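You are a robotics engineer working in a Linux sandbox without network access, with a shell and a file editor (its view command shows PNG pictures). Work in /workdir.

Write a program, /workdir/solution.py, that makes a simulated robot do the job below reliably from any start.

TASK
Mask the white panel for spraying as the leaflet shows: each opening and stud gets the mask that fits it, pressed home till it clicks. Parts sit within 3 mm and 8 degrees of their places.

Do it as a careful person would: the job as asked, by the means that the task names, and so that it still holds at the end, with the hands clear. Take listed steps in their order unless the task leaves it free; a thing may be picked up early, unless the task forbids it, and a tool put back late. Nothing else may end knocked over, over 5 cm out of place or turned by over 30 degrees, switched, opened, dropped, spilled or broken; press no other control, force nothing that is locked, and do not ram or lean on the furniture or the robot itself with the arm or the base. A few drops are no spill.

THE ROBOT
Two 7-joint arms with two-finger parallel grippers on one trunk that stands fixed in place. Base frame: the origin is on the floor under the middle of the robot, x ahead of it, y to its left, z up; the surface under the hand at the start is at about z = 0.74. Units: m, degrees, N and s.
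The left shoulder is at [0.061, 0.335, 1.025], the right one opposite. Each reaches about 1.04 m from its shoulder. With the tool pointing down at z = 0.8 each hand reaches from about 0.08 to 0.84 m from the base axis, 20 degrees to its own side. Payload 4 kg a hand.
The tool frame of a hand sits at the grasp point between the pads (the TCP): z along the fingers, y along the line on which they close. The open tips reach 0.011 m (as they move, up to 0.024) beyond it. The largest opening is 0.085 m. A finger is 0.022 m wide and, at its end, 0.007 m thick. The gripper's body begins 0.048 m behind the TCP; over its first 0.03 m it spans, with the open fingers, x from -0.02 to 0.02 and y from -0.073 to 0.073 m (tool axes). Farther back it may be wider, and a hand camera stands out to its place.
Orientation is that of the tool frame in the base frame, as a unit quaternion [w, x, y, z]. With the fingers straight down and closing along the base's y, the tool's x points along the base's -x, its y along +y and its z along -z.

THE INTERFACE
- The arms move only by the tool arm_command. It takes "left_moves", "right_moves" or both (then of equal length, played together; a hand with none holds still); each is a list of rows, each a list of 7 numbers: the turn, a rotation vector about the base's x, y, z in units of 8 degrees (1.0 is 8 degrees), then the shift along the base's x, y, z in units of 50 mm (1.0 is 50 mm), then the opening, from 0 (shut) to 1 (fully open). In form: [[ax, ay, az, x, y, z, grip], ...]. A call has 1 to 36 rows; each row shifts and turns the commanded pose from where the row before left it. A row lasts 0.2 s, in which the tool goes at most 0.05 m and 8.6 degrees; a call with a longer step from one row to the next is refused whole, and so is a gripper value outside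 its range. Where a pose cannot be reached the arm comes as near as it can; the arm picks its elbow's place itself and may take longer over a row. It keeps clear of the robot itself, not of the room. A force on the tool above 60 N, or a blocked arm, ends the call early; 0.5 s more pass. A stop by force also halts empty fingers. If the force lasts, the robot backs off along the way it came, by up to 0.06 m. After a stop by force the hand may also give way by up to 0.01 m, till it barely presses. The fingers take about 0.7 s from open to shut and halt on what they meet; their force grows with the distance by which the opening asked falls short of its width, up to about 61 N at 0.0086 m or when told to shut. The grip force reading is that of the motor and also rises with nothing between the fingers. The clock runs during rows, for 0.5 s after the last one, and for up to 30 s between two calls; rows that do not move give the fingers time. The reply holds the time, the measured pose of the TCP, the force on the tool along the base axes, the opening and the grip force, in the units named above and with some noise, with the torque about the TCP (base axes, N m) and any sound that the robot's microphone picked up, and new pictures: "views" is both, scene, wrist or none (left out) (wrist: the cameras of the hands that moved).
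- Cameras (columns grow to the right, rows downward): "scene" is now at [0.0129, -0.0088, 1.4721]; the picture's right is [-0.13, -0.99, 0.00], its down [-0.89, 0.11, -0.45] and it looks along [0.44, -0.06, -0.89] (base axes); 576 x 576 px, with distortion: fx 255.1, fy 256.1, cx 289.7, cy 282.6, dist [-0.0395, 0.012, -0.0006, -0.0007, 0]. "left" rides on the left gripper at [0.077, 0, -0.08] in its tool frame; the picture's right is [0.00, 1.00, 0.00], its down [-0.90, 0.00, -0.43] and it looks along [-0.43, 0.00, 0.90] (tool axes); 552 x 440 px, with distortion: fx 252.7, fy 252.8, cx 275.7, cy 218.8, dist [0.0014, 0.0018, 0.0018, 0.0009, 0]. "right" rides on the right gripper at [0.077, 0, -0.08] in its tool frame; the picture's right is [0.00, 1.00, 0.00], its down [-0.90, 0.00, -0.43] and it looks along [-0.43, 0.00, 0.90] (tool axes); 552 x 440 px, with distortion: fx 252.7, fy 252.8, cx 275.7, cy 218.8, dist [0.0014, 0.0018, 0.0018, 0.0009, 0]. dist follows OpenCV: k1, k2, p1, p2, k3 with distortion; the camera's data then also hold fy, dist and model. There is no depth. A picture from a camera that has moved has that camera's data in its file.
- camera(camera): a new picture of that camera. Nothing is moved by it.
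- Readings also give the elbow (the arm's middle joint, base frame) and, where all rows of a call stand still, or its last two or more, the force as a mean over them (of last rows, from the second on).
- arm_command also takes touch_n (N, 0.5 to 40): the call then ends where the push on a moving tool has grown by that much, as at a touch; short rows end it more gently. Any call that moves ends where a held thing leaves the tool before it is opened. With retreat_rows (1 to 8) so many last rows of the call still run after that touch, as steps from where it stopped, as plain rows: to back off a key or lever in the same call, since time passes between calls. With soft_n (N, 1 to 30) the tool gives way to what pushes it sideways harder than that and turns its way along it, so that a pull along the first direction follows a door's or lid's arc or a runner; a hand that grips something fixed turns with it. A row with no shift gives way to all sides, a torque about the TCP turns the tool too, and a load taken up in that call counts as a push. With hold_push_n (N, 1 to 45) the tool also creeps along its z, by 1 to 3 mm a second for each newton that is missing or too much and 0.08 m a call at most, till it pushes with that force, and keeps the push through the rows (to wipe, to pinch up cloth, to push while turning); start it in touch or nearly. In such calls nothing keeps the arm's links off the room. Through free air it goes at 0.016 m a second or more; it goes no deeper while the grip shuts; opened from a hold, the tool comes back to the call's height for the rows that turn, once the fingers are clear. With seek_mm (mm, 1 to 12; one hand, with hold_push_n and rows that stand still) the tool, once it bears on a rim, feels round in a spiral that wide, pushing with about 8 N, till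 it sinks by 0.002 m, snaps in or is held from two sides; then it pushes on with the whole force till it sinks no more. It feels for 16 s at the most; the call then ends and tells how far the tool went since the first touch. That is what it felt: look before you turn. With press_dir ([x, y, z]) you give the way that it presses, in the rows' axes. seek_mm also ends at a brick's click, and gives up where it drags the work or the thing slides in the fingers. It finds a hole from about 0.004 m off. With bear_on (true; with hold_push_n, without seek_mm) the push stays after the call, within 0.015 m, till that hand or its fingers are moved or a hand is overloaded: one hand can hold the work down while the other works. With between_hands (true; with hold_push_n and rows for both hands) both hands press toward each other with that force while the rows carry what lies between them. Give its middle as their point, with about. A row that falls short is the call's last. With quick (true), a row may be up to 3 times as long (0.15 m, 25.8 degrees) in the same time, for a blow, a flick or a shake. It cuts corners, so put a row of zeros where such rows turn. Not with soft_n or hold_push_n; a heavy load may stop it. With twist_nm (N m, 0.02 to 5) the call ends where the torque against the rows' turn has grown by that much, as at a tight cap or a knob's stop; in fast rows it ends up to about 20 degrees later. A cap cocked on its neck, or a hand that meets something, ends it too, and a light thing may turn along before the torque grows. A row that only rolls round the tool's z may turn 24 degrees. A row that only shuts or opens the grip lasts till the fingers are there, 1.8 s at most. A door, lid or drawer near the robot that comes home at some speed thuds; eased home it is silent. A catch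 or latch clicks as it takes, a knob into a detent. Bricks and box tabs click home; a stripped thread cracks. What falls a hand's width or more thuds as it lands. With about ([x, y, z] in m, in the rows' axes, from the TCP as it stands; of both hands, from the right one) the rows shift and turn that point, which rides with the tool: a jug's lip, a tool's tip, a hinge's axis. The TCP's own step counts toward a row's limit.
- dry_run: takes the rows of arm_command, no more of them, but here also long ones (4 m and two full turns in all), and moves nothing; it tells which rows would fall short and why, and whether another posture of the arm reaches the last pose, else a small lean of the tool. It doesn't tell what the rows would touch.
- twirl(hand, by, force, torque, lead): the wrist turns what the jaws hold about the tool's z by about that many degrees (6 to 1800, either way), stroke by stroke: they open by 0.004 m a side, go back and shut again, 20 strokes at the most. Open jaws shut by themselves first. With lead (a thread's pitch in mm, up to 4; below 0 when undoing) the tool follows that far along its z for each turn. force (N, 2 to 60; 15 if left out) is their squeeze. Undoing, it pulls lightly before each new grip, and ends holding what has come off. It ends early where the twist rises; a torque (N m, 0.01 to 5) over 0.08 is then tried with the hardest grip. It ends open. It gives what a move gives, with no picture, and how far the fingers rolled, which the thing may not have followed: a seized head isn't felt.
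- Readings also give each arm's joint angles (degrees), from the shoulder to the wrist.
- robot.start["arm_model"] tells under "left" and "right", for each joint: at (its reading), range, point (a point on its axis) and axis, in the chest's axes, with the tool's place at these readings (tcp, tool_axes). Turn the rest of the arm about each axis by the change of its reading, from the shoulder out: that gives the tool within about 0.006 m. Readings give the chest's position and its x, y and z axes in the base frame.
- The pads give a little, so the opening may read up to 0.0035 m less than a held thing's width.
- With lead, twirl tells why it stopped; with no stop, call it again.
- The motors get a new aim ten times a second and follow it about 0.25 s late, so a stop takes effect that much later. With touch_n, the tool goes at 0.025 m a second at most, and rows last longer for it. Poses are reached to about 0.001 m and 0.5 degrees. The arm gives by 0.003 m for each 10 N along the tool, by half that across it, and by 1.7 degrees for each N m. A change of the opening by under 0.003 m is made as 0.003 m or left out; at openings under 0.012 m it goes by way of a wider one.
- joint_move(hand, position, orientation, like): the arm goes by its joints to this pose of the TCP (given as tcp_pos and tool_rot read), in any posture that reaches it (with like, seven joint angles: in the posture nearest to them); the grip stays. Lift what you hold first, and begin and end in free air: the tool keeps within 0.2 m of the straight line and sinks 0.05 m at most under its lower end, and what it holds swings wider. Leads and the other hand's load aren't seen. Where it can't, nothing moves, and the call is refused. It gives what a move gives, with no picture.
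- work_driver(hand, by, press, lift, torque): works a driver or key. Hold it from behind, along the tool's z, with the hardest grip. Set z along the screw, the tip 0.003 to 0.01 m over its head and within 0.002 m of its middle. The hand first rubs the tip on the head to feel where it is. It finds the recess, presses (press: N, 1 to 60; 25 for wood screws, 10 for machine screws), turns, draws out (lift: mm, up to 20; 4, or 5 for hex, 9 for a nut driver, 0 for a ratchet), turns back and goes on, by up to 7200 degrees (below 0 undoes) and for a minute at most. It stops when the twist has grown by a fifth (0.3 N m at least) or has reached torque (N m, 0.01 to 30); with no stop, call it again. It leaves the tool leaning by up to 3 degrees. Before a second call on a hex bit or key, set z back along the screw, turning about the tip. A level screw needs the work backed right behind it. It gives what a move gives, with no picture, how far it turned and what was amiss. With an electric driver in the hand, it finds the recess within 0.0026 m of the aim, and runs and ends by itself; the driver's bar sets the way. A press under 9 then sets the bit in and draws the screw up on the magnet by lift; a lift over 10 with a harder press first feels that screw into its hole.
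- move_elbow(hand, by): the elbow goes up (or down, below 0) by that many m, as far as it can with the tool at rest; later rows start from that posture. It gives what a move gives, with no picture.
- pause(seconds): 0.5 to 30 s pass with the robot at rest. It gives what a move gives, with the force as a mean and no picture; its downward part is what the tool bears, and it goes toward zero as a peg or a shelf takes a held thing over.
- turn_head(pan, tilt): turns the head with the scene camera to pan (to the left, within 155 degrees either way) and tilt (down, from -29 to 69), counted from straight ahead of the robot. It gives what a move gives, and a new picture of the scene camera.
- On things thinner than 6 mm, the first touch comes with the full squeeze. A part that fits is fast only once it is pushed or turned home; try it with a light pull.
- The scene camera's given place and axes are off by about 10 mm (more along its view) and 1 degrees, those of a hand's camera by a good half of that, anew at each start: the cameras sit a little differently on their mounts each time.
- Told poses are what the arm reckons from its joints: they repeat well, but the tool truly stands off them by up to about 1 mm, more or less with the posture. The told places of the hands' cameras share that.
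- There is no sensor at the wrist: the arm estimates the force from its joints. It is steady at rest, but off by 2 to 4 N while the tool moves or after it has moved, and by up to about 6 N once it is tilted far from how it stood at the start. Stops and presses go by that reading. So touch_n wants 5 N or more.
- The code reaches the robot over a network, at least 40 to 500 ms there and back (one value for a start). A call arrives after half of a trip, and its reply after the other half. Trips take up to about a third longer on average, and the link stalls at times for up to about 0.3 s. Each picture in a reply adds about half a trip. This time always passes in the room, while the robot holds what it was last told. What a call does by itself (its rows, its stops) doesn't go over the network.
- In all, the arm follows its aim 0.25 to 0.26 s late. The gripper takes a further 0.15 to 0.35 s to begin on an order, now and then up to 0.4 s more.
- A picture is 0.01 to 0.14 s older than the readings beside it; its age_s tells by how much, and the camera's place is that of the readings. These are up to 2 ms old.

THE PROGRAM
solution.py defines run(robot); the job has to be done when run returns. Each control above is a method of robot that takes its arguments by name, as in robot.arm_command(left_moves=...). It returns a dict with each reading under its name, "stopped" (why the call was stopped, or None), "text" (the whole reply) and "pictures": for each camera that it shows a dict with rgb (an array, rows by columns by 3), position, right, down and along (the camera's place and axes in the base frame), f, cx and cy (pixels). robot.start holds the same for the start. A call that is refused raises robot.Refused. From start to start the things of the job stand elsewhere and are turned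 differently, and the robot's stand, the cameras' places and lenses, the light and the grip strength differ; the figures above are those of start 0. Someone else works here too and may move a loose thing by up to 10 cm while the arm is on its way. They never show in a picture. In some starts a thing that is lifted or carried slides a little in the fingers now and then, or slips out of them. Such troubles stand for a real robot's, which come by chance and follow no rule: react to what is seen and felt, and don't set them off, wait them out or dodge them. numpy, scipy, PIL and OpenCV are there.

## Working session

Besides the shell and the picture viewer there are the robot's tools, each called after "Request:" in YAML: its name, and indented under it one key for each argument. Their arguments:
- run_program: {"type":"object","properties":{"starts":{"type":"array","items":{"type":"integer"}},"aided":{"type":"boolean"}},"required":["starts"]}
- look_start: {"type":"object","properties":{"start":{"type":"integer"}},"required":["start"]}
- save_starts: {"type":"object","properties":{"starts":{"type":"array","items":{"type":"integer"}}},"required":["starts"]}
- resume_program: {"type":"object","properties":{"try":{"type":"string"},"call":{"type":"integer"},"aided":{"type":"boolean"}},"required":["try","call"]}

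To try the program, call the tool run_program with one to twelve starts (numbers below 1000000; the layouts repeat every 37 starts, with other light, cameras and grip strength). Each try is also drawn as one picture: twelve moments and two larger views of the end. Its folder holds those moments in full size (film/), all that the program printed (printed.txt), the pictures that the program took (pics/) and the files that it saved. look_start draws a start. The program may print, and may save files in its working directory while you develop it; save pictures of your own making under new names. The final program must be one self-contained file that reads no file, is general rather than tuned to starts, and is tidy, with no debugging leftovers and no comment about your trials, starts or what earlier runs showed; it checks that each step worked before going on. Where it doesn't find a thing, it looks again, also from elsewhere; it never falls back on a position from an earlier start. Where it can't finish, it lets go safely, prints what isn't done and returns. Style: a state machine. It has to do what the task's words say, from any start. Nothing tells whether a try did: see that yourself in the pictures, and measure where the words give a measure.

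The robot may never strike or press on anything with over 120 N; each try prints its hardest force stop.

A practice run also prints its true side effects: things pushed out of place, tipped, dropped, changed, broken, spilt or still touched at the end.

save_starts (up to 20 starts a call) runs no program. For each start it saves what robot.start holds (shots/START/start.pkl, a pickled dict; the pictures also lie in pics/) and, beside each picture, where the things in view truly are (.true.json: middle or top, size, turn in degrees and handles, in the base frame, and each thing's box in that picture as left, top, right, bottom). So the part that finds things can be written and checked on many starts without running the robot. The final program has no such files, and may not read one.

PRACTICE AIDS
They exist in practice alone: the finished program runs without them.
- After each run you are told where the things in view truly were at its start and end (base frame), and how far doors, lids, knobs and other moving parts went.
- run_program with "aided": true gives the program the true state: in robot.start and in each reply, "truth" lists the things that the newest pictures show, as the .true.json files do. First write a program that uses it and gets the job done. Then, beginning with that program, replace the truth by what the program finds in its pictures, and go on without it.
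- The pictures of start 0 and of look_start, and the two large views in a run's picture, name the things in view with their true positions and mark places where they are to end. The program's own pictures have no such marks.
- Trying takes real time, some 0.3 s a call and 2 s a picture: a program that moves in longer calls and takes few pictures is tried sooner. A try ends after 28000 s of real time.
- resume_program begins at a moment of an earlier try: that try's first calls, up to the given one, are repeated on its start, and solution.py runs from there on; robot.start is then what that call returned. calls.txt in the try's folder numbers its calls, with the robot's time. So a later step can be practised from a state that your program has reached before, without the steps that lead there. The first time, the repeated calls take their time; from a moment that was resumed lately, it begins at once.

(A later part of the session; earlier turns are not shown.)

```bash
cd /workdir; cat src/f_fit.py src/g_bench.py
```

```text
# ---------------------------------------------------------------- fitting a mask to its silhouettes

def matte(rgb, mask, coloured):
    """The share of each pixel that a mask covers, by unmixing the colours on both sides of its border."""
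    def nearby(region):
        weight = region.astype(np.float32)
        total = cv2.GaussianBlur(weight, (0, 0), 1.2)[..., None]
        return cv2.GaussianBlur(rgb * weight[..., None], (0, 0), 1.2) / (total + 1e-9), total[..., 0] > 0.01

    core, halo = grown(mask, -1), grown(mask, 2)
    (fore, has_fore), (back, has_back) = nearby(core), nearby(~halo)
    contrast = fore - back
    probe = contrast - 0.7 * coloured * contrast.mean(2, keepdims=True)
    share = ((rgb - back) * probe).sum(2) / ((contrast * probe).sum(2) + 1e-6)
    return np.where(halo & ~core & has_fore & has_back, np.clip(share, 0, 1), mask).astype(np.float32)


def crossings(share, known):
    """Where the share passes one half between known pixels, with the directions in which it falls."""
    fall = -np.stack(np.gradient(cv2.GaussianBlur(share, (0, 0), 1))[::-1], -1)
    points, normals = [np.zeros((0, 2))], [np.zeros((0, 2))]
    for dx, dy in ((1, 0), (0, 1)):
        here, there = np.s_[:share.shape[0] - dy, :share.shape[1] - dx], np.s_[dy:, dx:]
        a, b = share[here], share[there]
        rows, cols = np.nonzero(((a > 0.5) != (b > 0.5)) & known[here] & known[there])
        u = (0.5 - a[rows, cols]) / (b[rows, cols] - a[rows, cols])
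        points.append(np.column_stack([cols + u * dx, rows + u * dy]))
        normals.append(fall[rows, cols] + fall[rows + dy, cols + dx])
    normals = np.vstack(normals)
    return np.vstack(points), normals / (np.linalg.norm(normals, axis=1, keepdims=True) + 1e-9)


class Sighting:
    """What one view shows of a kind's colour around a place: its region, its contour, and what is hidden."""

    def __init__(self, view, kind, place, radius, bench, others=()):
        self.view, self.kind, self.ground = view, kind, bench.ground
        ball = view.project(place + radius * np.vstack([view.camera[:3, :2].T, -view.camera[:3, :2].T]))
        self.corner = np.clip(ball.min(0) - 3, 0, view.size).astype(int)
        x1, y1 = np.clip(ball.max(0) + 4, 0, view.size).astype(int)
        window = np.s_[self.corner[1]:y1, self.corner[0]:x1]
        colour = view.shows(kind.colour)[window]
        self.distance = norm(place - view.eye)
        self.scale = view.focal[0] / max((place - view.eye) @ view.camera[:3, 2], 0.02)
        self.usable = min(colour.shape) > 8 and angle(place - view.eye, view.camera[:3, 2]) < 60
        if not self.usable:
            return
        pixels = np.indices(colour.shape)[::-1].reshape(2, -1).T + self.corner
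        rays = view.rays(pixels)
        fixed = view.to_solids(rays, bench.fixtures, place, radius)
        ground = min(self.ground.at(place), place[2])
        hidden = (fixed < self.distance + 3 * MM) & (view.eye[2] + fixed * rays[:, 2] > ground + 3 * MM)
        hidden |= view.to_solids(rays, view.grippers, place, radius) < self.distance + (1 if kind is WINDOW else 0.012)
        if kind is WINDOW:
            hidden |= np.isfinite(view.to_solids(rays, bench.dark_holes(), place, radius))
        hidden = (hidden | ~view.inside(pixels, 1)).reshape(colour.shape)
        for other in KINDS[1:]:
            if other.colour != kind.colour:
                hidden |= grown(grown(view.shows(other.colour)[window], -1), 1)
        for mask in others:
            hidden |= self.render(mask.pose, mask.kind, colour.shape) > 0.5
        self.known = ~grown(hidden, 1)
        colour = binary_fill_holes(grown(grown(colour, -1), 2) & colour)
        self.share = matte((view.rgb[window] / view.hand.white).astype(np.float32), colour, kind is not WINDOW)
        points, self.normals = crossings(self.share, grown(self.known, -1))
        self.contour = view.flatten(points + self.corner) if len(points) else points

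    def in_sight(self, points):
        pixels = self.view.project(points) - self.corner
        return map_coordinates(self.known, [pixels[..., 1], pixels[..., 0]], order=0)

    def above_ground(self, T, piece):
        """A piece's corners, with those that are sunk in a hole brought up to its rim."""
        points = carry(T, piece)
        points[:, 2] = np.maximum(points[:, 2], self.ground.at(points, -3))
        return points

    def render(self, T, kind, shape, slip=0):
        image = np.zeros(np.multiply(shape, 3), np.uint8)
        for piece in kind.pieces:
            uv = (self.view.project(self.above_ground(T, piece)) + slip - self.corner) * 3 + 1
            cv2.fillConvexPoly(image, cv2.convexHull(np.round(uv * 4).astype(np.int32)), 255, shift=2)
        return cv2.resize(image, shape[::-1], interpolation=cv2.INTER_AREA) / 255

    def compare(self, T, slip):
        """Areas (m²) of the silhouette at T: in sight, lacking the colour, and with the colour just outside it."""
        model = self.render(T, self.kind, self.share.shape, slip)
        band = grown(model > 0.5, max(2, int(round(3 * MM * self.scale)))) & self.known
        miss = (model - self.share)[band]
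        return np.array([model[band].sum(), miss[miss > 0].sum(), -miss[miss < 0].sum()]) / self.scale ** 2

    def equations(self, T, slip):
        """The contour's distances (pixels) from the silhouette, and their slopes by shift, turn and slip."""
        camera, q = self.view.camera, self.contour - slip / self.view.focal
        best, i = np.full(len(q), np.inf), np.arange(len(q))
        normals, touch = np.zeros((len(q), 2)), np.zeros((len(q), 3))
        for piece in self.kind.pieces:
            points = carry(inverse(camera), self.above_ground(T, piece))
            flat = points[:, :2] / points[:, 2:]
            a = cv2.convexHull(flat.astype(np.float32), returnPoints=False)[:, 0]
            b = np.roll(a, -1)
            edge = flat[b] - flat[a]
            length = np.hypot(*edge.T) + 1e-12
            n = edge[:, ::-1] * (1, -1) / length[:, None]
            outside = q @ n.T - (flat[a] * n).sum(1)
            k = outside.argmax(1)
            nearer = outside[i, k] < best
            u = np.clip(((q - flat[a[k]]) * edge[k]).sum(1) / length[k] ** 2, 0, 1)[:, None]
            best[nearer], normals[nearer] = outside[i, k][nearer], n[k][nearer]
            touch[nearer] = ((1 - u) * points[a[k]] + u * points[b[k]])[nearer]
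        focal = self.view.focal[0]
        pull = np.column_stack([normals, -(normals * q).sum(1)]) * focal / touch[:, 2:] @ camera[:3, :3].T
        lever = carry(camera, touch) - carry(T, self.kind.middle)
        agree = (normals * self.normals).sum(1) > 0.2
        return best[agree] * focal, np.hstack([pull, np.cross(lever, pull), normals])[agree]


def spread(frame, shifts, degrees):
    """The weights of a guess that is good to so many m along, and degrees about, the axes of a frame."""
    weights = np.zeros((6, 6))
    weights[:3, :3] = frame @ np.diag(np.broadcast_to(shifts, 3) ** -2.0) @ frame.T
    weights[3:, 3:] = frame @ np.diag(np.radians(np.broadcast_to(degrees, 3)) ** -2.0) @ frame.T
    return weights


LOOSE = spread(np.eye(3), 15 * MM, 40)
LYING_FLAT = spread(np.eye(3), 15 * MM, (0.1, 0.1, 40))


def resting(kind, T, floor):
    """How far the mask floats over the floor, and how that changes by shift and turn."""
    points = carry(T, kind.outline)
    gaps = points[:, 2] - floor(points)
    share = np.exp((gaps.min() - gaps) / (0.4 * MM))
    lever = share @ points / share.sum() - carry(T, kind.middle)
    return gaps.min(), np.concatenate([Z, np.cross(lever, Z)])


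def align(kind, T, sightings, floor=None, weights=LOOSE, reaches=(4, 4, 3, 2, 1.5, 1, 0.7, 0.5, 0.5)):
    """Moves a guessed pose until the silhouettes lie on the contours; points beyond reach (mm) count little.

    Each picture may slip as far as its camera's place is in doubt. The score is 1 for an exact match.
    """
    guess, slips = Mask(kind, T), np.zeros((len(sightings), 2))
    for reach in reaches:
        middle = carry(T, kind.middle)
        H, g = np.zeros((6 + slips.size,) * 2), np.zeros(6 + slips.size)
        H[:6, :6] = weights
        g[:6] = -weights @ np.concatenate([middle - guess.middle, rotvec(T[:3, :3] @ guess.pose[:3, :3].T)])
        if floor:
            height, slope = resting(kind, T, floor)
            w = 1 / ((0.2 * MM) ** 2 + (0.1 * height) ** 2)
            H[:6, :6] += w * np.outer(slope, slope)
            g[:6] -= w * height * slope
        for i, sighting in enumerate(sightings):
            r, J = sighting.equations(T, slips[i])
            w = 0.3 / (1 + (r / max(0.7, reach * MM * sighting.scale)) ** 2) ** 2
            own, firmness = [6 + 2 * i, 7 + 2 * i], (sighting.view.doubt * sighting.scale) ** -2
            unknowns = list(range(6)) + own
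            H[np.ix_(unknowns, unknowns)] += J.T @ (J * w[:, None])
            g[unknowns] += J.T @ (w * r)
            H[own, own] += firmness
            g[own] -= firmness * slips[i]
        step = np.linalg.solve(H, g)
        R = spin(step[3:6]) @ T[:3, :3]
        T, slips = pose(R, middle + step[:3] - R @ kind.middle), slips + step[6:].reshape(-1, 2)
    seen, lacking, beside = sum((s.compare(T, slip) for s, slip in zip(sightings, slips)), np.zeros(3))
    strain = sum((norm(slip) / s.scale / (s.view.doubt + MM)) ** 2 for s, slip in zip(sightings, slips))
    if seen < 40 * MM ** 2:
        return Mask(kind, T, 0)
    afloat = min(0.1, abs(resting(kind, T, floor)[0]) / 0.05) if floor else 0
    return Mask(kind, T, 1 - (lacking + beside) / seen - 0.02 * strain / len(sightings) - afloat)


def attitudes(kind):
    """Orientations from which any of the mask's can be reached by aligning, each with a bonus if it is a usual one."""
    rolls, yaws = ((0,), (0,)) if kind.round else ((90, 0), range(0, 180, 20))
    upright = [(0.1 * (tilt == 0), turn(Z, yaw) @ turn(Y, tilt)) for tilt in (0, 180) for yaw in yaws]
    return upright + [(0.1 * (tilt == 95 and roll == rolls[0]), turn(Z, yaw) @ turn(Y, tilt) @ turn(Z, roll))
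                      for tilt in (45, 95, 135) for roll in rolls for yaw in range(0, 360, 20)]


def search(kind, place, floor, sightings):
    """The best fitting mask near a place, in whatever attitude."""
    cell, half, ground = 2 * MM, 2 * kind.radius, place[2] - 7 * MM
    ticks, corner = np.arange(0, 2 * half, cell), np.array([place[0] - half, place[1] - half, ground - half / 2])
    voxels = corner + np.stack(np.meshgrid(ticks, ticks, ticks, indexing='ij'), -1)
    votes = np.zeros(voxels.shape[:3] + (2,))
    for sighting in sightings:
        uv = (sighting.view.project(voxels) - sighting.corner).astype(np.float32).reshape(len(ticks), -1, 2)
        layers = np.dstack([sighting.share * sighting.known, sighting.known]).astype(np.float32)
        votes += cv2.remap(layers, uv, None, cv2.INTER_LINEAR).reshape(votes.shape)
    height = voxels[..., 2] - ground
    hull = ((votes[..., 0] + 0.25) / (votes[..., 1] + 0.5)) ** 2 * (height > -11 * MM)
    near = np.linalg.norm(voxels[..., :2] - place[:2], axis=-1) < 0.8 * kind.radius
    near &= (np.indices(hull.shape).sum(0) % 2 == 0) & (height > 3 * MM) & (height < 25 * MM)
    middles = voxels[near][np.argsort(-hull[near])[:300]]
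    body = 0.9 * (kind.outline[::(len(kind.outline) // 50) | 1] - kind.middle)
    seeds = []
    for bonus, R in attitudes(kind):
        index = np.round((middles[:, None] + body @ R.T - corner) / cell).astype(int).clip(0, len(ticks) - 1)
        filled = hull[index[..., 0], index[..., 1], index[..., 2]].mean(1)
        seeds.append((filled.max() + bonus, R, middles[filled.argmax()]))
    seeds.sort(key=lambda seed: -seed[0])

    def tried(R, middle, flat, **options):
        R = kind.laid_flat(R) if flat else R
        T = pose(R, middle - R @ kind.middle)
        T = shifted(T, -Z * np.clip(resting(kind, T, floor)[0], -8 * MM, 8 * MM))
        mask = align(kind, T, sightings, floor, LYING_FLAT if flat else LOOSE, **options)
        mask.flat = flat
        return mask

    def best_of(masks):
        return max(masks, key=lambda mask: mask.score + 0.02 * mask.flat)

    fits = []
    for _, R, middle in seeds[:30]:
        fits.append(tried(R, middle, False, reaches=(4, 4, 3, 2, 1.5)))
        if len(fits) >= 6 and not 0.55 < best_of(fits).score < 0.86:
            break
    best = best_of(fits)
    twists = [np.eye(3), turn(X, 180)] + ([] if kind.round else [turn(X, 90), turn(Y, 90), turn(X, -90), turn(Y, -90), turn(Z, 90)])
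    return best_of([tried(best.pose[:3, :3] @ twist, best.middle, flat) for twist in twists for flat in (False, True)])


def roughness(view, cap):
    """How much the shade of a cap's top face departs from an even slope; a bore there makes it high."""
    spots = level_grid(np.arange(-1, 1.01, 0.125), np.arange(-1, 1.01, 0.125), 1).reshape(-1, 3)
    spots = spots[np.hypot(spots[:, 0], spots[:, 1]) <= 1]
    facing = CAP.squared(cap.pose, np.cross(cap.axis, view.eye - cap.middle))
    image = cv2.GaussianBlur(view.rgb[..., :2].mean(2).astype(np.float32), (0, 0), 0.5)
    shade = np.log(view.sample(image, carry(facing, spots * (3.5 * MM, 4.2 * MM, CAP.top))[None])[0] + 8)
    return float((shade - spots @ np.linalg.lstsq(spots, shade, rcond=None)[0]).std())


def hollowness(cap, sightings):
    """Above 0 if the views show a cap's bore at its foot and its taper at its top, below 0 for the reverse."""
    turned = Mask(CAP, cap.pose)
    turned.turn_over()
    evidence = 0
    for sighting in sightings:
        weight, facing = min(1, sighting.scale * MM / 1.4) ** 4, cap.axis @ unit(sighting.view.eye - cap.middle)
        ways = [align(CAP, way.pose, [sighting], None, spread(np.eye(3), 3 * MM, (0.1, 0.1, 3)), (2, 1, 0.5, 0.5))
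                for way in (cap, turned)]
        if sighting.in_sight(carry(cap.pose, CAP.outline)).mean() > 0.9:
            evidence += weight * np.clip((ways[0].score - ways[1].score) / 0.01, -1, 1)
        near = ways[int(facing < 0)]
        if abs(facing) > 0.35 and sighting.in_sight(carry(near.pose, CAP.outline[-12:])).mean() > 0.7:
            evidence -= weight * np.sign(facing) * np.clip((roughness(sighting.view, near) - 0.052) / 0.02, -1, 1.5)
    return evidence


# ---------------------------------------------------------------- the bench and what lies on it

# In mm from the middle of the panel's foot: plate, panel, clamps, racks, rack pegs, the neighbour's nozzle stand.
FIXTURES = np.array([(-75, -130, 0, 75, 130, 12), (-65, -110, 12, 65, 110, 42),
                     (-14, 111, 12, 14, 128, 30), (-14, -128, 12, 14, -111, 30),
                     (-125, 170, 0, 75, 280, 14), (-125, -280, 0, 75, -170, 14),
                     (-62, -227, 14, -58, -223, 24), (-97, -191, 14, -93, -187, 24),
                     (-97, -263, 14, -93, -259, 24), (5, -510, 0, 45, -412, 40)]).reshape(-1, 2, 3) * MM
POCKETS = ((45, 225, 15, 29), (-5, 197, 6, 13), (-5, 253, 6, 13), (45, -225, 12, 12), (-5, -199, 7, 7),
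           (-5, -251, 7, 7), (-52, 199, 4, 4), (-52, 251, 4, 4), (-97, 199, 4, 4), (-97, 251, 4, 4))
LEAFLET_HALF, LEAFLET_DEPTH, LEAFLET_HEIGHT, LEAFLET_SLOPE = 0.21, 0.195, 0.265, 1.75
NEIGHBOURS_LEAFLETS = ((0.11, -0.62), (0.11, 0.76))
TABLE_FRONT, WALL = -0.21, 0.31
MAP_CORNER, MAP_SHAPE = np.array([0.1, -0.9]), (1100, 1800)
LEAST_SCORE = 0.68


class Relief:
    """A map of heights with cells of 1 mm, and its versions with the obstacles widened."""

    def __init__(self, heights=None):
        self.heights = np.full(MAP_SHAPE, TABLE_Z, np.float32) if heights is None else heights.copy()
        self.widened = {}

    def add(self, points, cut=False):
        """Raises the map (or cuts it down) to the points' greatest height, all over their convex footprint."""
        cells = (points[:, :2] - MAP_CORNER) / MM
        low = np.clip(cells.min(0).astype(int), 0, MAP_SHAPE)
        patch = self.heights[low[0]:max(0, int(cells[:, 0].max()) + 2), low[1]:max(0, int(cells[:, 1].max()) + 2)]
        if patch.size:
            hull = cv2.convexHull(np.round(cells - low)[:, ::-1].astype(np.int32))
            drawn = cv2.fillConvexPoly(patch.copy(), hull, float(points[:, 2].max()))
            patch[:] = drawn if cut else np.maximum(patch, drawn)

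    def add_box(self, frame, box, cut=False):
        self.add(carry(frame, list(itertools.product(*np.transpose(box)))), cut)

    def add_leaflet(self, frame):
        for x in np.arange(0, LEAFLET_DEPTH, 2 * MM):
            top = min(LEAFLET_HEIGHT, LEAFLET_SLOPE * (x + 2 * MM))
            self.add_box(frame, [(x, -LEAFLET_HALF, 0), (x + 2 * MM, LEAFLET_HALF, top)])

    def at(self, points, widen=0):
        """The greatest height within so many mm of each point; the least, if they are negative."""
        if widen not in self.widened:
            shape = cv2.MORPH_ELLIPSE if widen < 6 else cv2.MORPH_RECT
            disc = cv2.getStructuringElement(shape, (2 * abs(widen) + 1,) * 2)
            self.widened[widen] = (cv2.dilate if widen > 0 else cv2.erode)(self.heights, disc)
        cells = np.round((np.asarray(points)[..., :2] - MAP_CORNER) / MM).astype(int)
        return self.widened[widen][cells[..., 0].clip(0, MAP_SHAPE[0] - 1), cells[..., 1].clip(0, MAP_SHAPE[1] - 1)]

    def room(self, points, widen):
        """How far the lowest of the points stays above the map."""
        return float((points[..., 2] - self.at(points, widen)).min())


class Bench:
    """The work place as far as it is known: the panel, its surroundings, and the masks."""

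    def __init__(self):
        self.loose, self.seated, self.studs, self.clutter = [], {}, [], []
        self.panel = self.foot = self.fixtures = self.leaflets = self.ground = self.support = None
        self.fixed = Relief(Relief().heights + 0.12)
        self.relief_key = self.last_relief = None

    def set_up(self, panel, leaflet=None):
        """Draws the fixed things; while the leaflet's place is unknown, it may be anywhere behind the panel."""
        self.panel, self.foot = panel, shifted(panel, Z * (TABLE_Z - PANEL_TOP))
        self.fixtures = [(self.foot, FIXTURES)]
        self.studs = [Mask(STUD, panel @ place) for place in STUD.places]
        self.ground = Relief()
        for box in FIXTURES[[0, 1, 4, 5]]:
            self.ground.add_box(self.foot, box)
        self.support = Relief(self.ground.heights)
        for x, y, hx, hy in POCKETS:
            self.support.add_box(self.foot, np.array([(x - hx, y - hy, 3), (x + hx, y + hy, 3)]) * MM, cut=True)
        self.fixed = Relief()
        for box in list(FIXTURES) + [[(WALL, -1.5, 0), (1, 1.5, 0.6)]]:
            self.fixed.add_box(self.foot, box)
        guesses = [(0.085, -0.09), (0.085, 0.09)] if leaflet is None else []
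        self.leaflets = [self.foot @ flat_pose(x, y, 0, 0) for x, y in list(NEIGHBOURS_LEAFLETS) + guesses]
        self.leaflets += [] if leaflet is None else [leaflet]
        for frame in self.leaflets:
            self.fixed.add_leaflet(frame)
        if leaflet is not None:
            sheet = np.array([[(0, -LEAFLET_HALF, -3 * MM), (0.306, LEAFLET_HALF, 0)]])
            self.fixtures.append((leaflet @ pose(spin(-Y * np.arctan(LEAFLET_SLOPE))), sheet))
        self.relief_key = None

    def point(self, x, y, z=0):
        return carry(self.foot, (x, y, z))

    def place(self, kind, index):
        return self.panel @ kind.places[index]

    def free_places(self, kind):
        return [index for index in range(len(kind.places)) if (kind, index) not in self.seated]

    def dark_holes(self):
        holes = [(x, y, r, r) for x, y, r in ROUND_HOLES] + list(SQUARE_HOLES[len(self.seated) > 0:])
        return [(self.panel, np.array([[(x - a, y - b, -1), (x + a, y + b, 0)] for x, y, a, b in holes]) * MM)]

    def register(self, view, held=()):
        """Corrects a view's camera by the panel and the racks; returns how many of their marks agree."""
        solids = [(mask.pose, mask.kind.boxes + [[-1.5 * MM], [1.5 * MM]]) for mask in self.things() + list(held)]
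        return register(view, self.panel, BENCH_MARKS, 2 * ARM_SLACK, (4, 2, 1.5), solids)[0]

    def floor(self, points):
        """What each point may rest on; one that seems to lie deep in a wall is taken to be beside it."""
        near = self.support.at(points, -2)
        return np.where(points[:, 2] > near - 3 * MM, near, self.support.at(points, -6))

    def things(self):
        return self.studs + list(self.seated.values()) + self.loose

    def relief(self, without=()):
        masks = [mask for mask in self.things() if mask not in without]
        key = [mask.pose.tobytes() for mask in masks] + [len(self.clutter)]
        if key != self.relief_key:
            self.relief_key, self.last_relief = key, Relief(self.fixed.heights)
            for mask in masks:
                for piece in mask.kind.pieces:
                    self.last_relief.add(carry(mask.pose, piece))
            for points in self.clutter:
                self.last_relief.add(points)
        return self.last_relief

    def headroom(self, points):
        """The room that a moving hand has beyond its safety margin."""
        return self.relief().room(points, 15) - 15 * MM

    def votes(self, views, colour, points):
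        """For each point, how many views show the colour there and how many have it in sight."""
        hits, sights = np.zeros((2, len(points)))
        for view in views:
            pixels, lines = view.project(points), points - view.eye
            distances = np.linalg.norm(lines, axis=1)
            open_to_view = view.inside(pixels, 1) & (lines @ view.camera[:3, 2] > 0.5 * distances)
            cover = view.to_solids(lines / distances[:, None], self.fixtures + view.grippers, points[0], 2)
            open_to_view &= cover > distances
            sights += open_to_view
            hits += open_to_view & (map_coordinates(view.shows(colour), pixels.T[::-1], order=0) > 0)
        return hits, sights

    def find_leaflet(self, views):
        """The leaflet's front edge: behind it no view shows the bare table."""
        xs, ys = np.arange(0.04, 0.26, 2 * MM), np.arange(-0.38, 0.35, 2 * MM)
        grid = carry(self.foot, level_grid(xs, ys, 0))
        free = np.max([view.sample(view.shows('table').astype(np.float32), grid) for view in views], axis=0)
        best = (-np.inf, None)
        for yaw in np.radians(np.arange(-10, 10.1, 0.5)):
            local = level_grid(np.arange(-0.036, 0.11, 2 * MM), np.arange(-0.24, 0.241, 2 * MM), 0) @ spin(Z * yaw)
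            beyond = np.maximum(-local[..., 0], abs(local[..., 1]) - LEAFLET_HALF)
            template = np.clip(beyond / MM, -1, 1) * (abs(beyond) < 12 * MM) * (local[..., 0] < 0.08)
            scores = cv2.matchTemplate(2 * free - 1, template.astype(np.float32), cv2.TM_CCORR)
            _, score, _, (col, row) = cv2.minMaxLoc(scores)
            if score / abs(template).sum() > best[0]:
                best = (score / abs(template).sum(), self.foot @ flat_pose(xs[row] + 0.036, ys[col] + 0.24, 0, yaw))
        return best[1] if best[0] > 0.4 else None

    def sightings(self, views, kind, place, radius, mask=None):
        """The best sightings of a place, with all known masks but this one left out of them."""
        others = [other for other in self.things() if other is not mask and other.kind.colour == kind.colour
                  and norm(other.middle - place) < 0.15]
        found = []
        for view in sorted(views, key=lambda view: norm(view.eye - place)):
            if len(found) < 5 and view.inside(view.project(place), 3):
                sighting = Sighting(view, kind, place, radius, self, others)
                found += [sighting] if sighting.usable and len(sighting.contour) >= 15 else []
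        return found

    def patches(self, views, kind):
        """Groups of points, just above the ground, where most views that see them show the kind's colour."""
        cell = 2 * MM
        grid = carry(self.foot, level_grid(np.arange(TABLE_FRONT, WALL - 0.02, cell), np.arange(-0.56, 0.53, cell), 0))
        grid[..., 2] = self.ground.at(grid) + 7 * MM
        maybe = np.max([view.sample(view.shows(kind.colour).astype(np.uint8), grid) for view in views], axis=0) > 0
        maybe &= self.fixed.at(grid) < grid[..., 2] + 6 * MM
        if maybe.any():
            hits, sights = self.votes(views, kind.colour, grid[maybe])
            maybe[maybe] = (hits >= 0.6 * sights) & (hits >= 2)
        count, labels = cv2.connectedComponents(grown(grown(maybe, -1), 1).astype(np.uint8))
        return [grid[labels == label] for label in range(1, count)]

    def find_masks(self, views):
        """Finds the loose masks anew; other things of their colours become clutter."""
        self.loose, self.clutter = [], []
        for kind in KINDS:
            for points in self.patches(views, kind):
                self.explain(views, kind, points)
            found = sorted((mask for mask in self.loose if mask.kind is kind), key=lambda mask: -mask.score)
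            for mask in found[len(self.free_places(kind)):]:
                self.loose.remove(mask)
                self.clutter.append(carry(mask.pose, kind.outline))

    def explain(self, views, kind, points):
        """Fits masks to a patch of colour until little of it is left."""
        for _ in range(4):
            points = self.unexplained(points, kind)
            if len(points) < (175 if kind is WINDOW else 15):
                return
            middle = points[np.linalg.norm(points - points.mean(0), axis=1).argmin()]
            sightings = self.sightings(views, kind, middle, 2 * kind.radius)
            plausible = len(sightings) > 1 and len(points) < 250 * (kind.radius / 0.018) ** 2
            mask = search(kind, middle, self.floor, sightings) if plausible else None
            if mask is None or mask.score < LEAST_SCORE:
                if middle[2] < PANEL_TOP:
                    self.clutter.append(points + Z * min(0.03, 0.002 * np.sqrt(len(points))))
                return
            if kind is CAP:
                mask.hollow = hollowness(mask, sightings)
                if mask.hollow < 0:
                    mask.turn_over()
            self.loose.append(mask)

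    def unexplained(self, points, kind):
        for mask in self.things():
            if mask.kind.colour == kind.colour and len(points):
                outline = carry(mask.pose, mask.kind.outline)[:, :2] / MM
                hull = cv2.convexHull(outline.astype(np.float32))
                points = points[[cv2.pointPolygonTest(hull, (x, y), True) < -3 for x, y in points[:, :2] / MM]]
        return points
```

```bash
cd /workdir; cat src/h_rig.py src/i_plan.py
```

```text
# ---------------------------------------------------------------- commanding the arms

RELEASE = 8 * MM
FEELING_PUSH, PUSHES = 8, (22, 34, 45)


class Setback(Exception):
    """A step didn't work; the job goes on by recovering from it."""


class Rig:
    """Both arms behind the robot's interface: plays tracks of poses and finds safe routes."""

    def __init__(self, robot, bench):
        self.robot, self.bench = robot, bench
        self.hands = (Hand('left', robot.start), Hand('right', robot.start))
        self.heard, self.stopped = '', None

    def other(self, hand):
        return self.hands[hand is self.hands[0]]

    def look(self, hand):
        return View(self.robot.camera(camera=hand.name)['pictures'][hand.name], hand, self.hands)

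    def play(self, tracks, **options):
        """Moves hands along their tracks and lets them come to rest."""
        rows = {hand: self.rows(hand, track) for hand, track in tracks.items()}
        length = max(map(len, rows.values())) + 2
        self.heard, self.stopped = '', None
        for first in range(0, length, 36):
            moves = {hand.name + '_moves': [(own[i] if i < len(own) else [0.0] * 6) + [hand.grip / FULL_OPENING]
                                            for i in range(first, min(first + 36, length))]
                     for hand, own in rows.items()}
            self.read(self.robot.arm_command(**moves, **options))
            if self.stopped or any(hand.stuck for hand in self.hands):
                return

    def read(self, reply):
        for hand in self.hands:
            hand.read(reply)
            hand.stuck = hand.name + ' hand out of reach' in reply['text']
        self.heard += ' '.join(text for text in reply['text'].splitlines() if text.startswith('heard'))
        self.stopped = reply['stopped']

    @staticmethod
    def rows(hand, track):
        steps = [hand.pose]
        for T in track:
            steps += line(steps[-1], T, 0.049)
        return [(np.degrees(rotvec(B[:3, :3] @ A[:3, :3].T)) / 8).tolist() + ((B - A)[:3, 3] / 0.05).tolist()
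                for A, B in zip(steps, steps[1:])]

    def set_grip(self, hand, opening):
        hand.grip = float(min(opening, FULL_OPENING))
        self.play({hand: []})

    def glide(self, hand, goal, stride=0.02, **options):
        """Goes straight to the goal; False if the move was stopped."""
        self.play({hand: line(hand.pose, goal, stride)}, **options)
        return not self.stopped

    def settle(self, hand, goal):
        """Goes straight to the goal and takes out what the arm falls short by."""
        for _ in range(3):
            if not self.glide(hand, goal):
                raise Setback(self.stopped)
            distance, degrees = gap(hand.pose, goal)
            if distance < 0.35 * MM and degrees < 0.5:
                break

    def feel_in(self, hand, goal):
        """Slides the open fingers round something; backs out again if they meet anything on the way."""
        self.settle(hand, backed(goal, 35 * MM))
        if not self.glide(hand, goal, 5 * MM, touch_n=7):
            if gap(hand.pose, goal)[0] > 2.5 * MM:
                self.glide(hand, backed(hand.pose, 40 * MM))
                raise Setback('the fingers met something on their way in')
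            self.glide(hand, backed(hand.pose, 4 * MM))

    def let_go(self, hand, way_out):
        self.set_grip(hand, hand.opening + RELEASE + MM)
        hand.load = None
        self.glide(hand, shifted(hand.pose, way_out))

    def push(self, hand, force, **options):
        """Bears straight down with so many newtons; returns whether something clicked."""
        self.play({hand: [hand.pose] * 7}, hold_push_n=force, press_dir=[0, 0, -1], **options)
        return 'snap' in self.heard or 'click' in self.heard

    def press_down(self, hand, home, rim):
        """Presses towards a tool pose, ever harder until a click, then eases off.

        While the tool is more than rim above that pose, it only feels round for the way in.
        Returns whether it clicked, and how far above the pose the tool came to a halt.
        """
        def short():
            return hand.pose[2, 3] - home[2, 3]

        clicked = self.push(hand, FEELING_PUSH)
        if not clicked and short() > rim:
            clicked = self.push(hand, FEELING_PUSH, seek_mm=4)
        if not clicked and short() <= rim and hand.grip > 0:
            self.set_grip(hand, 0)
        for force in PUSHES:
            if not clicked and -6 * MM < short() <= rim:
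                clicked = self.push(hand, force)
        halt = short()
        self.push(hand, 3)
        return clicked, halt

    @staticmethod
    def apart(hand, A, other, B):
        """The room between two hands with their tools at A and B."""
        if other.load is not None:
            hand, A, other, B = other, B, hand, A
        return box_distance(carry(inverse(B) @ A, hand.skin()), hand_boxes(max(other.grip, other.opening)))

    def routes(self, hand, goal):
        """Tracks to the goal, the most direct first; near the bench they only go straight up and down."""
        skin = hand.skin()
        start, end = (shifted(T, Z * max(0, -self.bench.headroom(carry(T, skin)))) for T in (hand.pose, goal))
        rise = line(hand.pose, start, 0.025) if start[2, 3] > hand.pose[2, 3] else []
        descent = line(end, goal, 0.025) if end[2, 3] > goal[2, 3] else []
        lifts = (0, 0.025, 0.05, 0.09, 0.15, 0.22)
        for aside, lifts in ((0, (None,) + lifts), (0.14 * hand.side * Y, lifts), (-0.12 * X, lifts), (0, lifts[4:])):
            for lift in lifts:
                height = max(start[2, 3], end[2, 3]) + (lift or 0)
                a, b = (T if lift is None else shifted(T, Z * (height - T[2, 3])) for T in (start, end))
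                track = self.track_through(hand, [start, a, shifted(a, aside), shifted(b, aside), b, end])
                halves = [(A + B) / 2 for A, B in zip([start] + track, track)]
                if track and all(self.bench.headroom(carry(T, skin)) > -3 * MM for T in track + halves):
                    yield rise + track + descent
                    break

    @staticmethod
    def track_through(hand, stops):
        """A track through six stops that turns the way round which the wrist can follow; empty if there is none."""
        for winding in (0, 1, -1):
            track = [hand.pulled_in(T) for i, (A, B) in enumerate(zip(stops, stops[1:]))
                     if i == 2 or not np.allclose(A, B) for T in blend(A, B, winding * (i == 2))]
            rolls = np.array([hand.joints] + [hand.posture(T) for T in track])[:, [4, 6]].sum(1)
            if abs(rolls[0] + ((np.diff(rolls) + 180) % 360 - 180).sum() - rolls[-1]) < 90:
                least = np.minimum(hand.leeway(stops[0]) - 2, (0,) * 7 + (9,))
                return track if all((hand.leeway(T) > least).all() for T in track) else []
        return []

    def clear_together(self, tracks):
        """Whether the hands keep apart when these tracks are played at once."""
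        a, b = self.hands
        tracks = [[hand.pose] + tracks.get(hand, []) for hand in self.hands]
        least = min(0.035, *(0.8 * self.apart(a, tracks[0][i], b, tracks[1][i]) for i in (0, -1)))
        for i in range(max(map(len, tracks))):
            A, B = (track[min(i, len(track) - 1)] for track in tracks)
            if self.apart(a, A, b, B) <= least:
                return False
        return True

    def timed(self, goals):
        """Tracks to the goals, played at once or one after the other, on which the hands keep apart."""
        for count in (1, 4):
            choices = [list(itertools.islice(self.routes(hand, goal), count)) for hand, goal in goals.items()]
            for choice in itertools.product(*choices):
                tracks = dict(zip(goals, choice))
                timings = [{**tracks, second: [second.pose] * int(share * len(tracks[first])) + tracks[second]}
                           for share in (0.5, 1) for first, second in itertools.permutations(tracks, 2)]
                for timing in filter(self.clear_together, [tracks] + timings):
                    return timing
        return None

    def travel(self, goals):
        """Takes hands to their goals; if there is no direct way, then by way of their parks."""
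        for detour in [{}] + [{hand: hand.park} for hand in sorted(goals, key=lambda hand: hand.load is not None)]:
            aside = detour and self.timed(detour)
            if aside:
                self.play(aside)
            tracks = None if aside and self.stopped else self.timed(goals)
            if tracks:
                self.play(tracks)
            if (aside or tracks) and self.stopped:
                raise Setback(self.stopped)
            misses = np.array([gap(hand.pose, goal) for hand, goal in goals.items()])
            if tracks and (misses < (0.012, 6)).all():
                return
        raise Setback('no clear way for the arms')

    def unwind(self, hand):
        """Takes an arm whose wrist has flipped, or is at its end, by its joints to its usual posture."""
        self.glide(hand, shifted(hand.pose, (-0.05, 0, max(0.02, 0.98 - hand.pose[2, 3]))))
        goal = shifted(hand.park, 0.08 * Z)
        x, y, z, w = Rotation.from_matrix(goal[:3, :3]).as_quat().tolist()
        self.read(self.robot.joint_move(hand=hand.name, position=goal[:3, 3].tolist(), orientation=[w, x, y, z],
                                        like=hand.posture(goal).tolist()))


# ---------------------------------------------------------------- planning: grips, seatings, meetings, viewpoints

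STANDOFF = 65 * MM
HOVER = 42 * MM
STEEPEST_SEATING = 36
MEETING_COST, SETTING_DOWN_COST = 1.0, 8.0
# The gap between a pad and the mask, the gap between a finger and other things (both in mm), and their cost.
MARGINS = ((4, 3, 0), (2.5, 2, 0.8), (1.5, 1, 2.5))

Pick = namedtuple('Pick', 'cost hand mask grip tool opening')
Seating = namedtuple('Seating', 'cost index place')
Meeting = namedtuple('Meeting', 'cost place grip tool')


class Grip:
    """A way to hold a mask: the tool's pose in the mask's frame, the width held, and the width to be passed."""

    def __init__(self, tool, width, passage, cost):
        self.tool, self.width, self.passage, self.cost = tool, width, passage, cost


def extremes(local, margin):
    """The outermost points between the pads, grown by a margin; points are given from the middle of the tips."""
    between = (abs(local[..., 0]) < PAD_HALF_WIDTH + margin) & (local[..., 2] < margin)
    return np.where(between, local[..., 1], 1).min(-1), np.where(between, local[..., 1], -1).max(-1)


def axial_grip(kind, R, level, offset, depth, cost):
    """The grip in which a level of the mask's axis lies offset from the pads' middle and depth behind their tips."""
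    local = (kind.outline - Z * level * MM) @ R + np.array([offset, 0, -depth]) * MM
    width, passage = (2 * extremes(local, margin)[1] for margin in (0, 3 * MM))
    return Grip(pose(R, Z * level * MM - R @ (offset * MM, 0, tip_depth(width) - depth * MM)), width, passage, cost)


@lru_cache(None)
def handle_grips(kind):
    """Grips from above the handle, with which a mask can be pressed home."""
    grips = []
    for twist, pitch, lowest in itertools.product(kind.twists, range(-30, 31, 10), (6.5, 9, 11.5, 14)):
        depth = (18 - lowest - 11 * abs(np.sin(np.radians(pitch)))) / np.cos(np.radians(pitch))
        cost = (pitch / 22) ** 2 + ((lowest - 6.5) / 7) ** 2 + twist / 200
        if depth > 0:
            grips.append(axial_grip(kind, turn(Z, twist) @ turn(Y, pitch) @ FINGERS_DOWN, 18, 0, depth, cost))
    return grips


@lru_cache(None)
def foot_grips(kind):
    """Grips across the flange, or a cap's open end, that leave the handle to the other hand."""
    grips = []
    for twist, pitch, (depth, cost) in itertools.product(kind.twists, range(-180, 180, 10),
                                                         ((7.5, 0), (4.5, 0.2), (2.8, 1.2))):
        R = turn(Z, twist) @ turn(Y, pitch) @ FINGERS_DOWN
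        if abs(pitch) >= 60:
            offset = 6.5 * np.sign(pitch) * (abs(pitch) < 170)
            grips.append(axial_grip(kind, R, 3.5 if kind is CAP else 1.5, offset, depth, cost))
    return grips


def pinches(mask):
    """Grips from above, at any angle to the mask, that meet it at two opposite spots well inside the pads."""
    kind, grips = mask.kind, []
    tips = level_grid(np.arange(-10, 11, 2.5) * MM, [0], 0) + Z * np.arange(-10, 6, 1.5)[:, None] * MM
    tips = tips.reshape(-1, 3)
    for yaw, pitch, roll in itertools.product(range(0, 180, 10), range(-36, 37, 12), (0, -10, 10)):
        R = mask.pose[:3, :3].T @ turn(Z, yaw) @ FINGERS_DOWN @ turn(Y, pitch) @ turn(X, roll)
        local = (kind.outline - kind.middle) @ R - tips[:, None]
        (low, high), (outer_low, outer_high), passed = (extremes(local, margin * MM) for margin in (-1.5, 1.5, 3))
        for i in np.nonzero((low - outer_low < MM) & (outer_high - high < MM) & (high - low > 8 * MM))[0]:
            inside = local[i, (abs(local[i, :, 0]) < PAD_HALF_WIDTH) & (local[i, :, 2] < 0)]
            a, b = (inside[abs(inside[:, 1] - side[i]) < 0.6 * MM][:, ::2] for side in (low, high))
            width, centre = high[i] - low[i], (high[i] + low[i]) / 2
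            skew = np.linalg.norm(a[:, None] - b, axis=-1).min() / width
            if skew < 0.36:
                bite = min(-a[:, 1].min(), -b[:, 1].min())
                cost = 5 * skew + max(0, 2 - bite / (2 * MM)) + abs(tips[i, 0]) / (12 * MM) + width / 0.04
                passage = 2 * max(passed[1][i] - centre, centre - passed[0][i])
                tool = pose(R, kind.middle + R @ (tips[i] + (0, centre, -tip_depth(width))))
                grips += [Grip(tool @ pose(turn(Z, half)), width, passage, cost) for half in (0, 180)]
    return grips


def sighting_pose(target, direction, distance, side, aim=6):
    """The tool pose whose camera sees the target from a direction, with the camera on one side of the hand."""
    R = axes(-unit(direction), side) @ turn(Y, aim)
    return pose(R, target + distance * unit(direction) - R @ CAMERA_SEAT)


def first_good(options, good):
    """The cheapest of the options that passes a costly test; each begins with its cost."""
    finite = sorted((option for option in options if np.isfinite(option[0])), key=lambda option: option[0])
    return next(filter(good, finite), None)


def clears(relief, T, opening, margin, backs=(0,)):
    """Whether a hand keeps margin mm from the relief, at T and drawn back from there by so many mm."""
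    fingers, body = hand_skin(opening)
    return all(relief.room(carry(backed(T, back * MM), fingers), margin) > 1.2 * MM
               and relief.room(carry(backed(T, back * MM), body), margin + 4) > 3 * MM for back in backs)


class Planner:
    """Chooses poses for one kind of mask, with the bench as it stands."""

    def __init__(self, rig, kind):
        self.rig, self.bench, self.kind = rig, rig.bench, kind
        self.seatings, self.sequels = {}, {}

    def seating(self, hand, held):
        """The best free place for a mask that sits at this pose in the hand."""
        tool = inverse(held)
        fingers = carry(tool, hand_skin(0.012)[0])
        if angle(tool[:3, 2], -Z) > STEEPEST_SEATING or not 3.5 * MM < fingers[:, 2].min() < 18 * MM:
            return None
        width = np.ptp(carry(held, self.kind.pieces[-1])[:, 1])
        options = []
        for index, roll in itertools.product(self.bench.free_places(self.kind), self.kind.rolls):
            place = self.bench.place(self.kind, index) @ roll
            T = place @ tool
            awkward = angle(T[:3, 0] * (1, 1, 0), turn(Z, 35 * hand.side) @ -X) / 120
            options.append(Seating(hand.strain(T) + hand.strain(shifted(T, 0.055 * Z)) + awkward, index, place))
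        return first_good(options, lambda seating: clears(self.bench.relief(), seating.place @ tool,
                                                               width + RELEASE, 2))

    def seating_with(self, hand, grip):
        if (hand, grip) not in self.seatings:
            self.seatings[hand, grip] = self.seating(hand, inverse(grip.tool))
        return self.seatings[hand, grip]

    @staticmethod
    def fit_together(relative, width, grip, least=2.2 * MM):
        """Whether a taker at this pose in the giver's frame can come, and the giver can go, without their touching."""
        wide = grip.passage + RELEASE
        for giver_back, giver_opening, taker_back, taker_opening in (
                (0, width, 0, grip.width), (0, width, 0, wide), (0, width + RELEASE, 0, grip.width),
                (0, width, 0.02, wide), (0.015, width + RELEASE, 0, grip.width)):
            T, boxes = shifted(backed(relative, taker_back), Z * giver_back), hand_boxes(giver_opening)
            fingers, body = hand_skin(taker_opening)
            if box_distance(carry(T, fingers), boxes) < least or box_distance(carry(T, body), boxes) < 3 * least:
                return False
        return True

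    def meeting(self, giver, held, width):
        """Where the other hand best takes a mask over by its handle."""
        kind, taker = self.kind, self.rig.other(giver)
        if angle(held[:3, 2], -Z) < 55 or abs(held[1, 2]) > 0.3:
            return None
        options = [(grip.cost + self.seating_with(taker, grip).cost, grip, roll @ grip.tool)
                   for grip in handle_grips(kind) if self.seating_with(taker, grip)
                   for roll in kind.rolls[::6 if kind.round else 1]]
        best = None
        for cost, grip, tool in sorted(options, key=lambda option: option[0]):
            if best and best.cost < cost + 0.3:
                break
            if self.fit_together(held @ tool, width, grip):
                found = self.meeting_place(giver, inverse(held), tool)
                if found and (best is None or cost + found[0] < best.cost):
                    best = Meeting(cost + found[0], found[1], grip, tool)
        return best

    def meeting_place(self, giver, giving, taking):
        """A pose for the mask, low over the bench, at which both hands can hold it."""
        taker = self.rig.other(giver)
        between = unit(giving[:3, 2] - taking[:3, 2])
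        down = giving[:3, 2] + taking[:3, 2] - 0.05 * giving[:3, 0]
        own = axes(between, down)
        options = []
        for yaw, lean, height in itertools.product((0, -25, 25), (0, -25, 25), (0.1, 0.14, 0.19)):
            R = turn(Z, yaw) @ turn(Y, lean) @ axes(-giver.side * Y, -Z) @ own.T
            place = pose(R, self.bench.point(-0.1, 0, height))
            strain = giver.strain(place @ giving) + taker.strain(place @ taking)
            options.append((strain + (abs(yaw) + abs(lean)) / 100 + (height - 0.1) * 8, place))
        skin = np.vstack(hand_skin(0.04))[::3]

        def clear(option):
            return all(self.bench.headroom(carry(option[1] @ T, skin)) > 0
                       and np.isfinite(hand.strain(backed(option[1] @ T, STANDOFF)))
                       for hand, T in ((giver, giving), (taker, taking)))

        return first_good(options, clear)

    def sequel(self, hand, grip):
        """The cost of getting a mask to its place once it is held like this."""
        if (hand, grip) not in self.sequels:
            if grip in handle_grips(self.kind):
                way, extra = self.seating_with(hand, grip), 0
            else:
                way, extra = self.meeting(hand, inverse(grip.tool), grip.width), MEETING_COST
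            self.sequels[hand, grip] = way.cost + extra if way else SETTING_DOWN_COST
        return self.sequels[hand, grip]

    def opening_for(self, mask, grip, tool):
        """The widest opening with which the fingers fit in around a mask, after its cost."""
        relief = self.bench.relief([mask])
        if clears(relief, tool, grip.width, 0):
            for beside, margin, cost in MARGINS:
                opening = grip.passage + 2 * beside * MM
                if opening <= FULL_OPENING and clears(relief, tool, opening, margin, (0, 12, 30, 65)):
                    return cost, opening
        return np.inf, None

    def pick(self, masks, failures, only_to_move=False):
        """The cheapest way to take up one of the masks, for its place or only to move it elsewhere."""
        best = Pick(SETTING_DOWN_COST + 12 * only_to_move, *[None] * 5)
        for mask in masks:
            for cost, hand, grip, tool in self.reachable(mask, failures, only_to_move):
                if cost >= best.cost:
                    break
                if cost + self.sequels.get((hand, grip), 0) < best.cost:
                    tightness, opening = self.opening_for(mask, grip, tool)
                    cost += tightness
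                    if cost < best.cost:
                        cost += hand.strain(tool) + hand.strain(backed(tool, STANDOFF))
                    if cost < best.cost and not only_to_move:
                        cost += self.sequel(hand, grip)
                    if cost < best.cost:
                        best = Pick(cost, hand, mask, grip, tool, opening)
        return best if best.hand else None

    def reachable(self, mask, failures, only_to_move):
        """Grips on a mask that are worth a closer look, the cheapest first; those like failed ones cost more."""
        kind = mask.kind
        if only_to_move:
            grips, frames = pinches(mask), mask.pose[None]
        else:
            grips = handle_grips(kind) + foot_grips(kind)
            frames = kind.squared(mask.pose, np.cross(Z, mask.axis)) @ np.array(kind.rolls)
        tools = frames[:, None] @ np.array([grip.tool for grip in grips]).reshape(-1, 4, 4)
        leans = np.degrees(np.arccos(np.clip(-tools[..., 2, 2], -1, 1)))
        costs = np.array([grip.cost for grip in grips]) + (leans / 30) ** 2 + 3 * abs(tools[..., 2, 1])
        corners = np.array([finger_corners(grip.passage + 3 * MM) for grip in grips]).reshape(-1, 16, 3)
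        corners = corners @ tools[..., :3, :3].swapaxes(-1, -2) + tools[..., None, :3, 3]
        free = (leans < 47) & (corners[..., 2] > self.bench.relief([mask]).at(corners)).all(-1)
        options = []
        for hand in self.rig.hands:
            stretch = np.linalg.norm(tools[..., :3, 3] - WRIST_TO_TCP * tools[..., :3, 2] - hand.shoulder, axis=-1)
            total = costs + max(0, -hand.side * mask.middle[1] - 0.05) / 0.08
            for failed in failures:
                if failed.hand is hand and norm(failed.mask.middle - mask.middle) < 0.02:
                    total = total + 2 * (np.einsum('...ij,ij', tools[..., :3, :3], failed.tool[:3, :3]) > 2.85)
            within = free & (stretch < LONGEST_REACH) & (hand.side * mask.middle[1] > -0.22)
            options += [(total[i, j], hand, grips[j], tools[i, j]) for i, j in np.argwhere(within)]
        return sorted(options, key=lambda option: option[0])

    def watching_pose(self, seater, tool, target, attempt):
        """Where the other hand's camera sees, from the side, a mask that hovers at the target."""
        hand = self.rig.other(seater)
        options = []
        for azimuth, elevation, distance, roll in itertools.product(range(-15, 121, 15), (22, 30, 38, 48),
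                                                                    (0.17, 0.21, 0.26), (0, -45, 45, -90, 90)):
            direction = turn(Z, -azimuth * hand.side) @ turn(Y, elevation) @ -X
            T = sighting_pose(target, direction, distance, turn(direction, roll) @ Z)
            askew = abs(min(angle(direction * (1, 1, 0), sign * tool[:3, 1]) for sign in (1, -1)) - 25)
            askew += 4 * max(0, askew - 25)
            cost = abs(elevation - 26 - 10 * (attempt % 3)) / 15 + (distance - 0.17) / 0.06 + abs(roll) / 150 + askew / 40
            options.append((cost + hand.strain(T), T, direction))
        skin, boxes = hand.skin(), hand_boxes(seater.opening)

        def good(option):
            _, T, direction = option
            return (self.bench.headroom(carry(T, skin)) > 0
                    and all(self.rig.apart(hand, T, seater, shifted(tool, -Z * drop)) > 0.035 for drop in (0, 0.05))
                    and np.isinf(first_hit(carry(inverse(tool), target), (direction @ tool[:3, :3])[None], boxes)[0]))

        best = first_good(options, good)


def survey_pose(bench, hand, target, eye, yaw):
    """The easiest pose from which a hand's camera looks at the target about as from the eye."""
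    back, skin = unit((hand.shoulder - target) * (1, 1, 0)), hand.skin()
    options = []
    for pull, twist, aim in itertools.product((0, 0.04, 0.08, 0.12, 0.17, 0.23), (0, 15, -15, 30, -30), (6, 17, -6)):
        side = turn(Z, (yaw + twist) * hand.side) @ -X
        T = sighting_pose(target, eye + pull * back - target, norm(eye - target), side, aim)
        options.append((hand.strain(T) + pull / 0.05 + abs(twist) / 30 + abs(aim - 6) / 19, T))
    best = first_good(options, lambda option: bench.headroom(carry(option[1], skin)) > 0)
    return best[1] if best else hand.park


def resting_place(bench, hand):
    """The tool pose for laying the held mask on a bare spot of the table that both hands reach."""
    relief, held = bench.relief(), hand.load.pose
    spots = carry(bench.foot, level_grid(np.arange(-0.16, -0.1, 0.01), np.arange(-0.2, 0.21, 0.01), 0))
    spots = spots.reshape(-1, 3)
    crowding = sum(relief.at(spots, widen) > TABLE_Z + MM for widen in (22, 30, 40))
    costs = 2 * crowding + np.linalg.norm(spots - bench.point(-0.125, 0), axis=1) * 4 + abs(spots[:, 1]) * 4
    fingers, outline = hand_skin(hand.opening)[0], carry(held, hand.load.kind.outline)
    options = []
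    for pitch, yaw in itertools.product(range(-45, 46, 5), range(0, 360, 30)):
        R = turn(Z, yaw) @ FINGERS_DOWN @ turn(Y, pitch)
        axis = R @ held[:3, 2]
        lowest = (outline @ R[2]).min()
        fall = max(0, lowest - (fingers @ R[2]).min() + 1.5 * MM)
        cost = 4 * abs(axis[2]) + abs(pitch) / 60 + fall / (3 * MM) + 0.5 * abs(axis[1])
        for i in np.argsort(costs)[:12:3]:
            T = pose(R, spots[i] - (R @ hand.load.middle) * (1, 1, 0) + Z * (fall - lowest))
            options.append((cost + costs[i] + hand.strain(T), T))
    best = first_good(options, lambda option: clears(relief, shifted(option[1], MM * Z),
                                                          hand.opening + RELEASE, 3))


def pressing_pose(rig, mask, index):
    """A hand, and the pose in which its shut finger tips bear on the top of a mask that is home."""
    top, relief = carry(rig.bench.place(mask.kind, index), Z * mask.kind.top), rig.bench.relief([mask])
    options = []
    for hand, yaw, pitch in itertools.product(rig.hands, range(0, 360, 15), range(-30, 31, 10)):
        R = turn(Z, yaw) @ FINGERS_DOWN @ turn(Y, pitch)
        T = pose(R, top - R @ (np.sign(pitch) * PAD_HALF_WIDTH, 0, tip_depth(0)))
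        options.append((hand.strain(T) + hand.strain(shifted(T, 30 * MM * Z)) + (pitch / 15) ** 2, hand, T))
    best = first_good(options, lambda option: clears(relief, shifted(option[2], 2 * MM * Z), 0, 2))
    if best is None:
        raise Setback('the %s is out of reach' % mask.kind.name)
    return best[1:]
```

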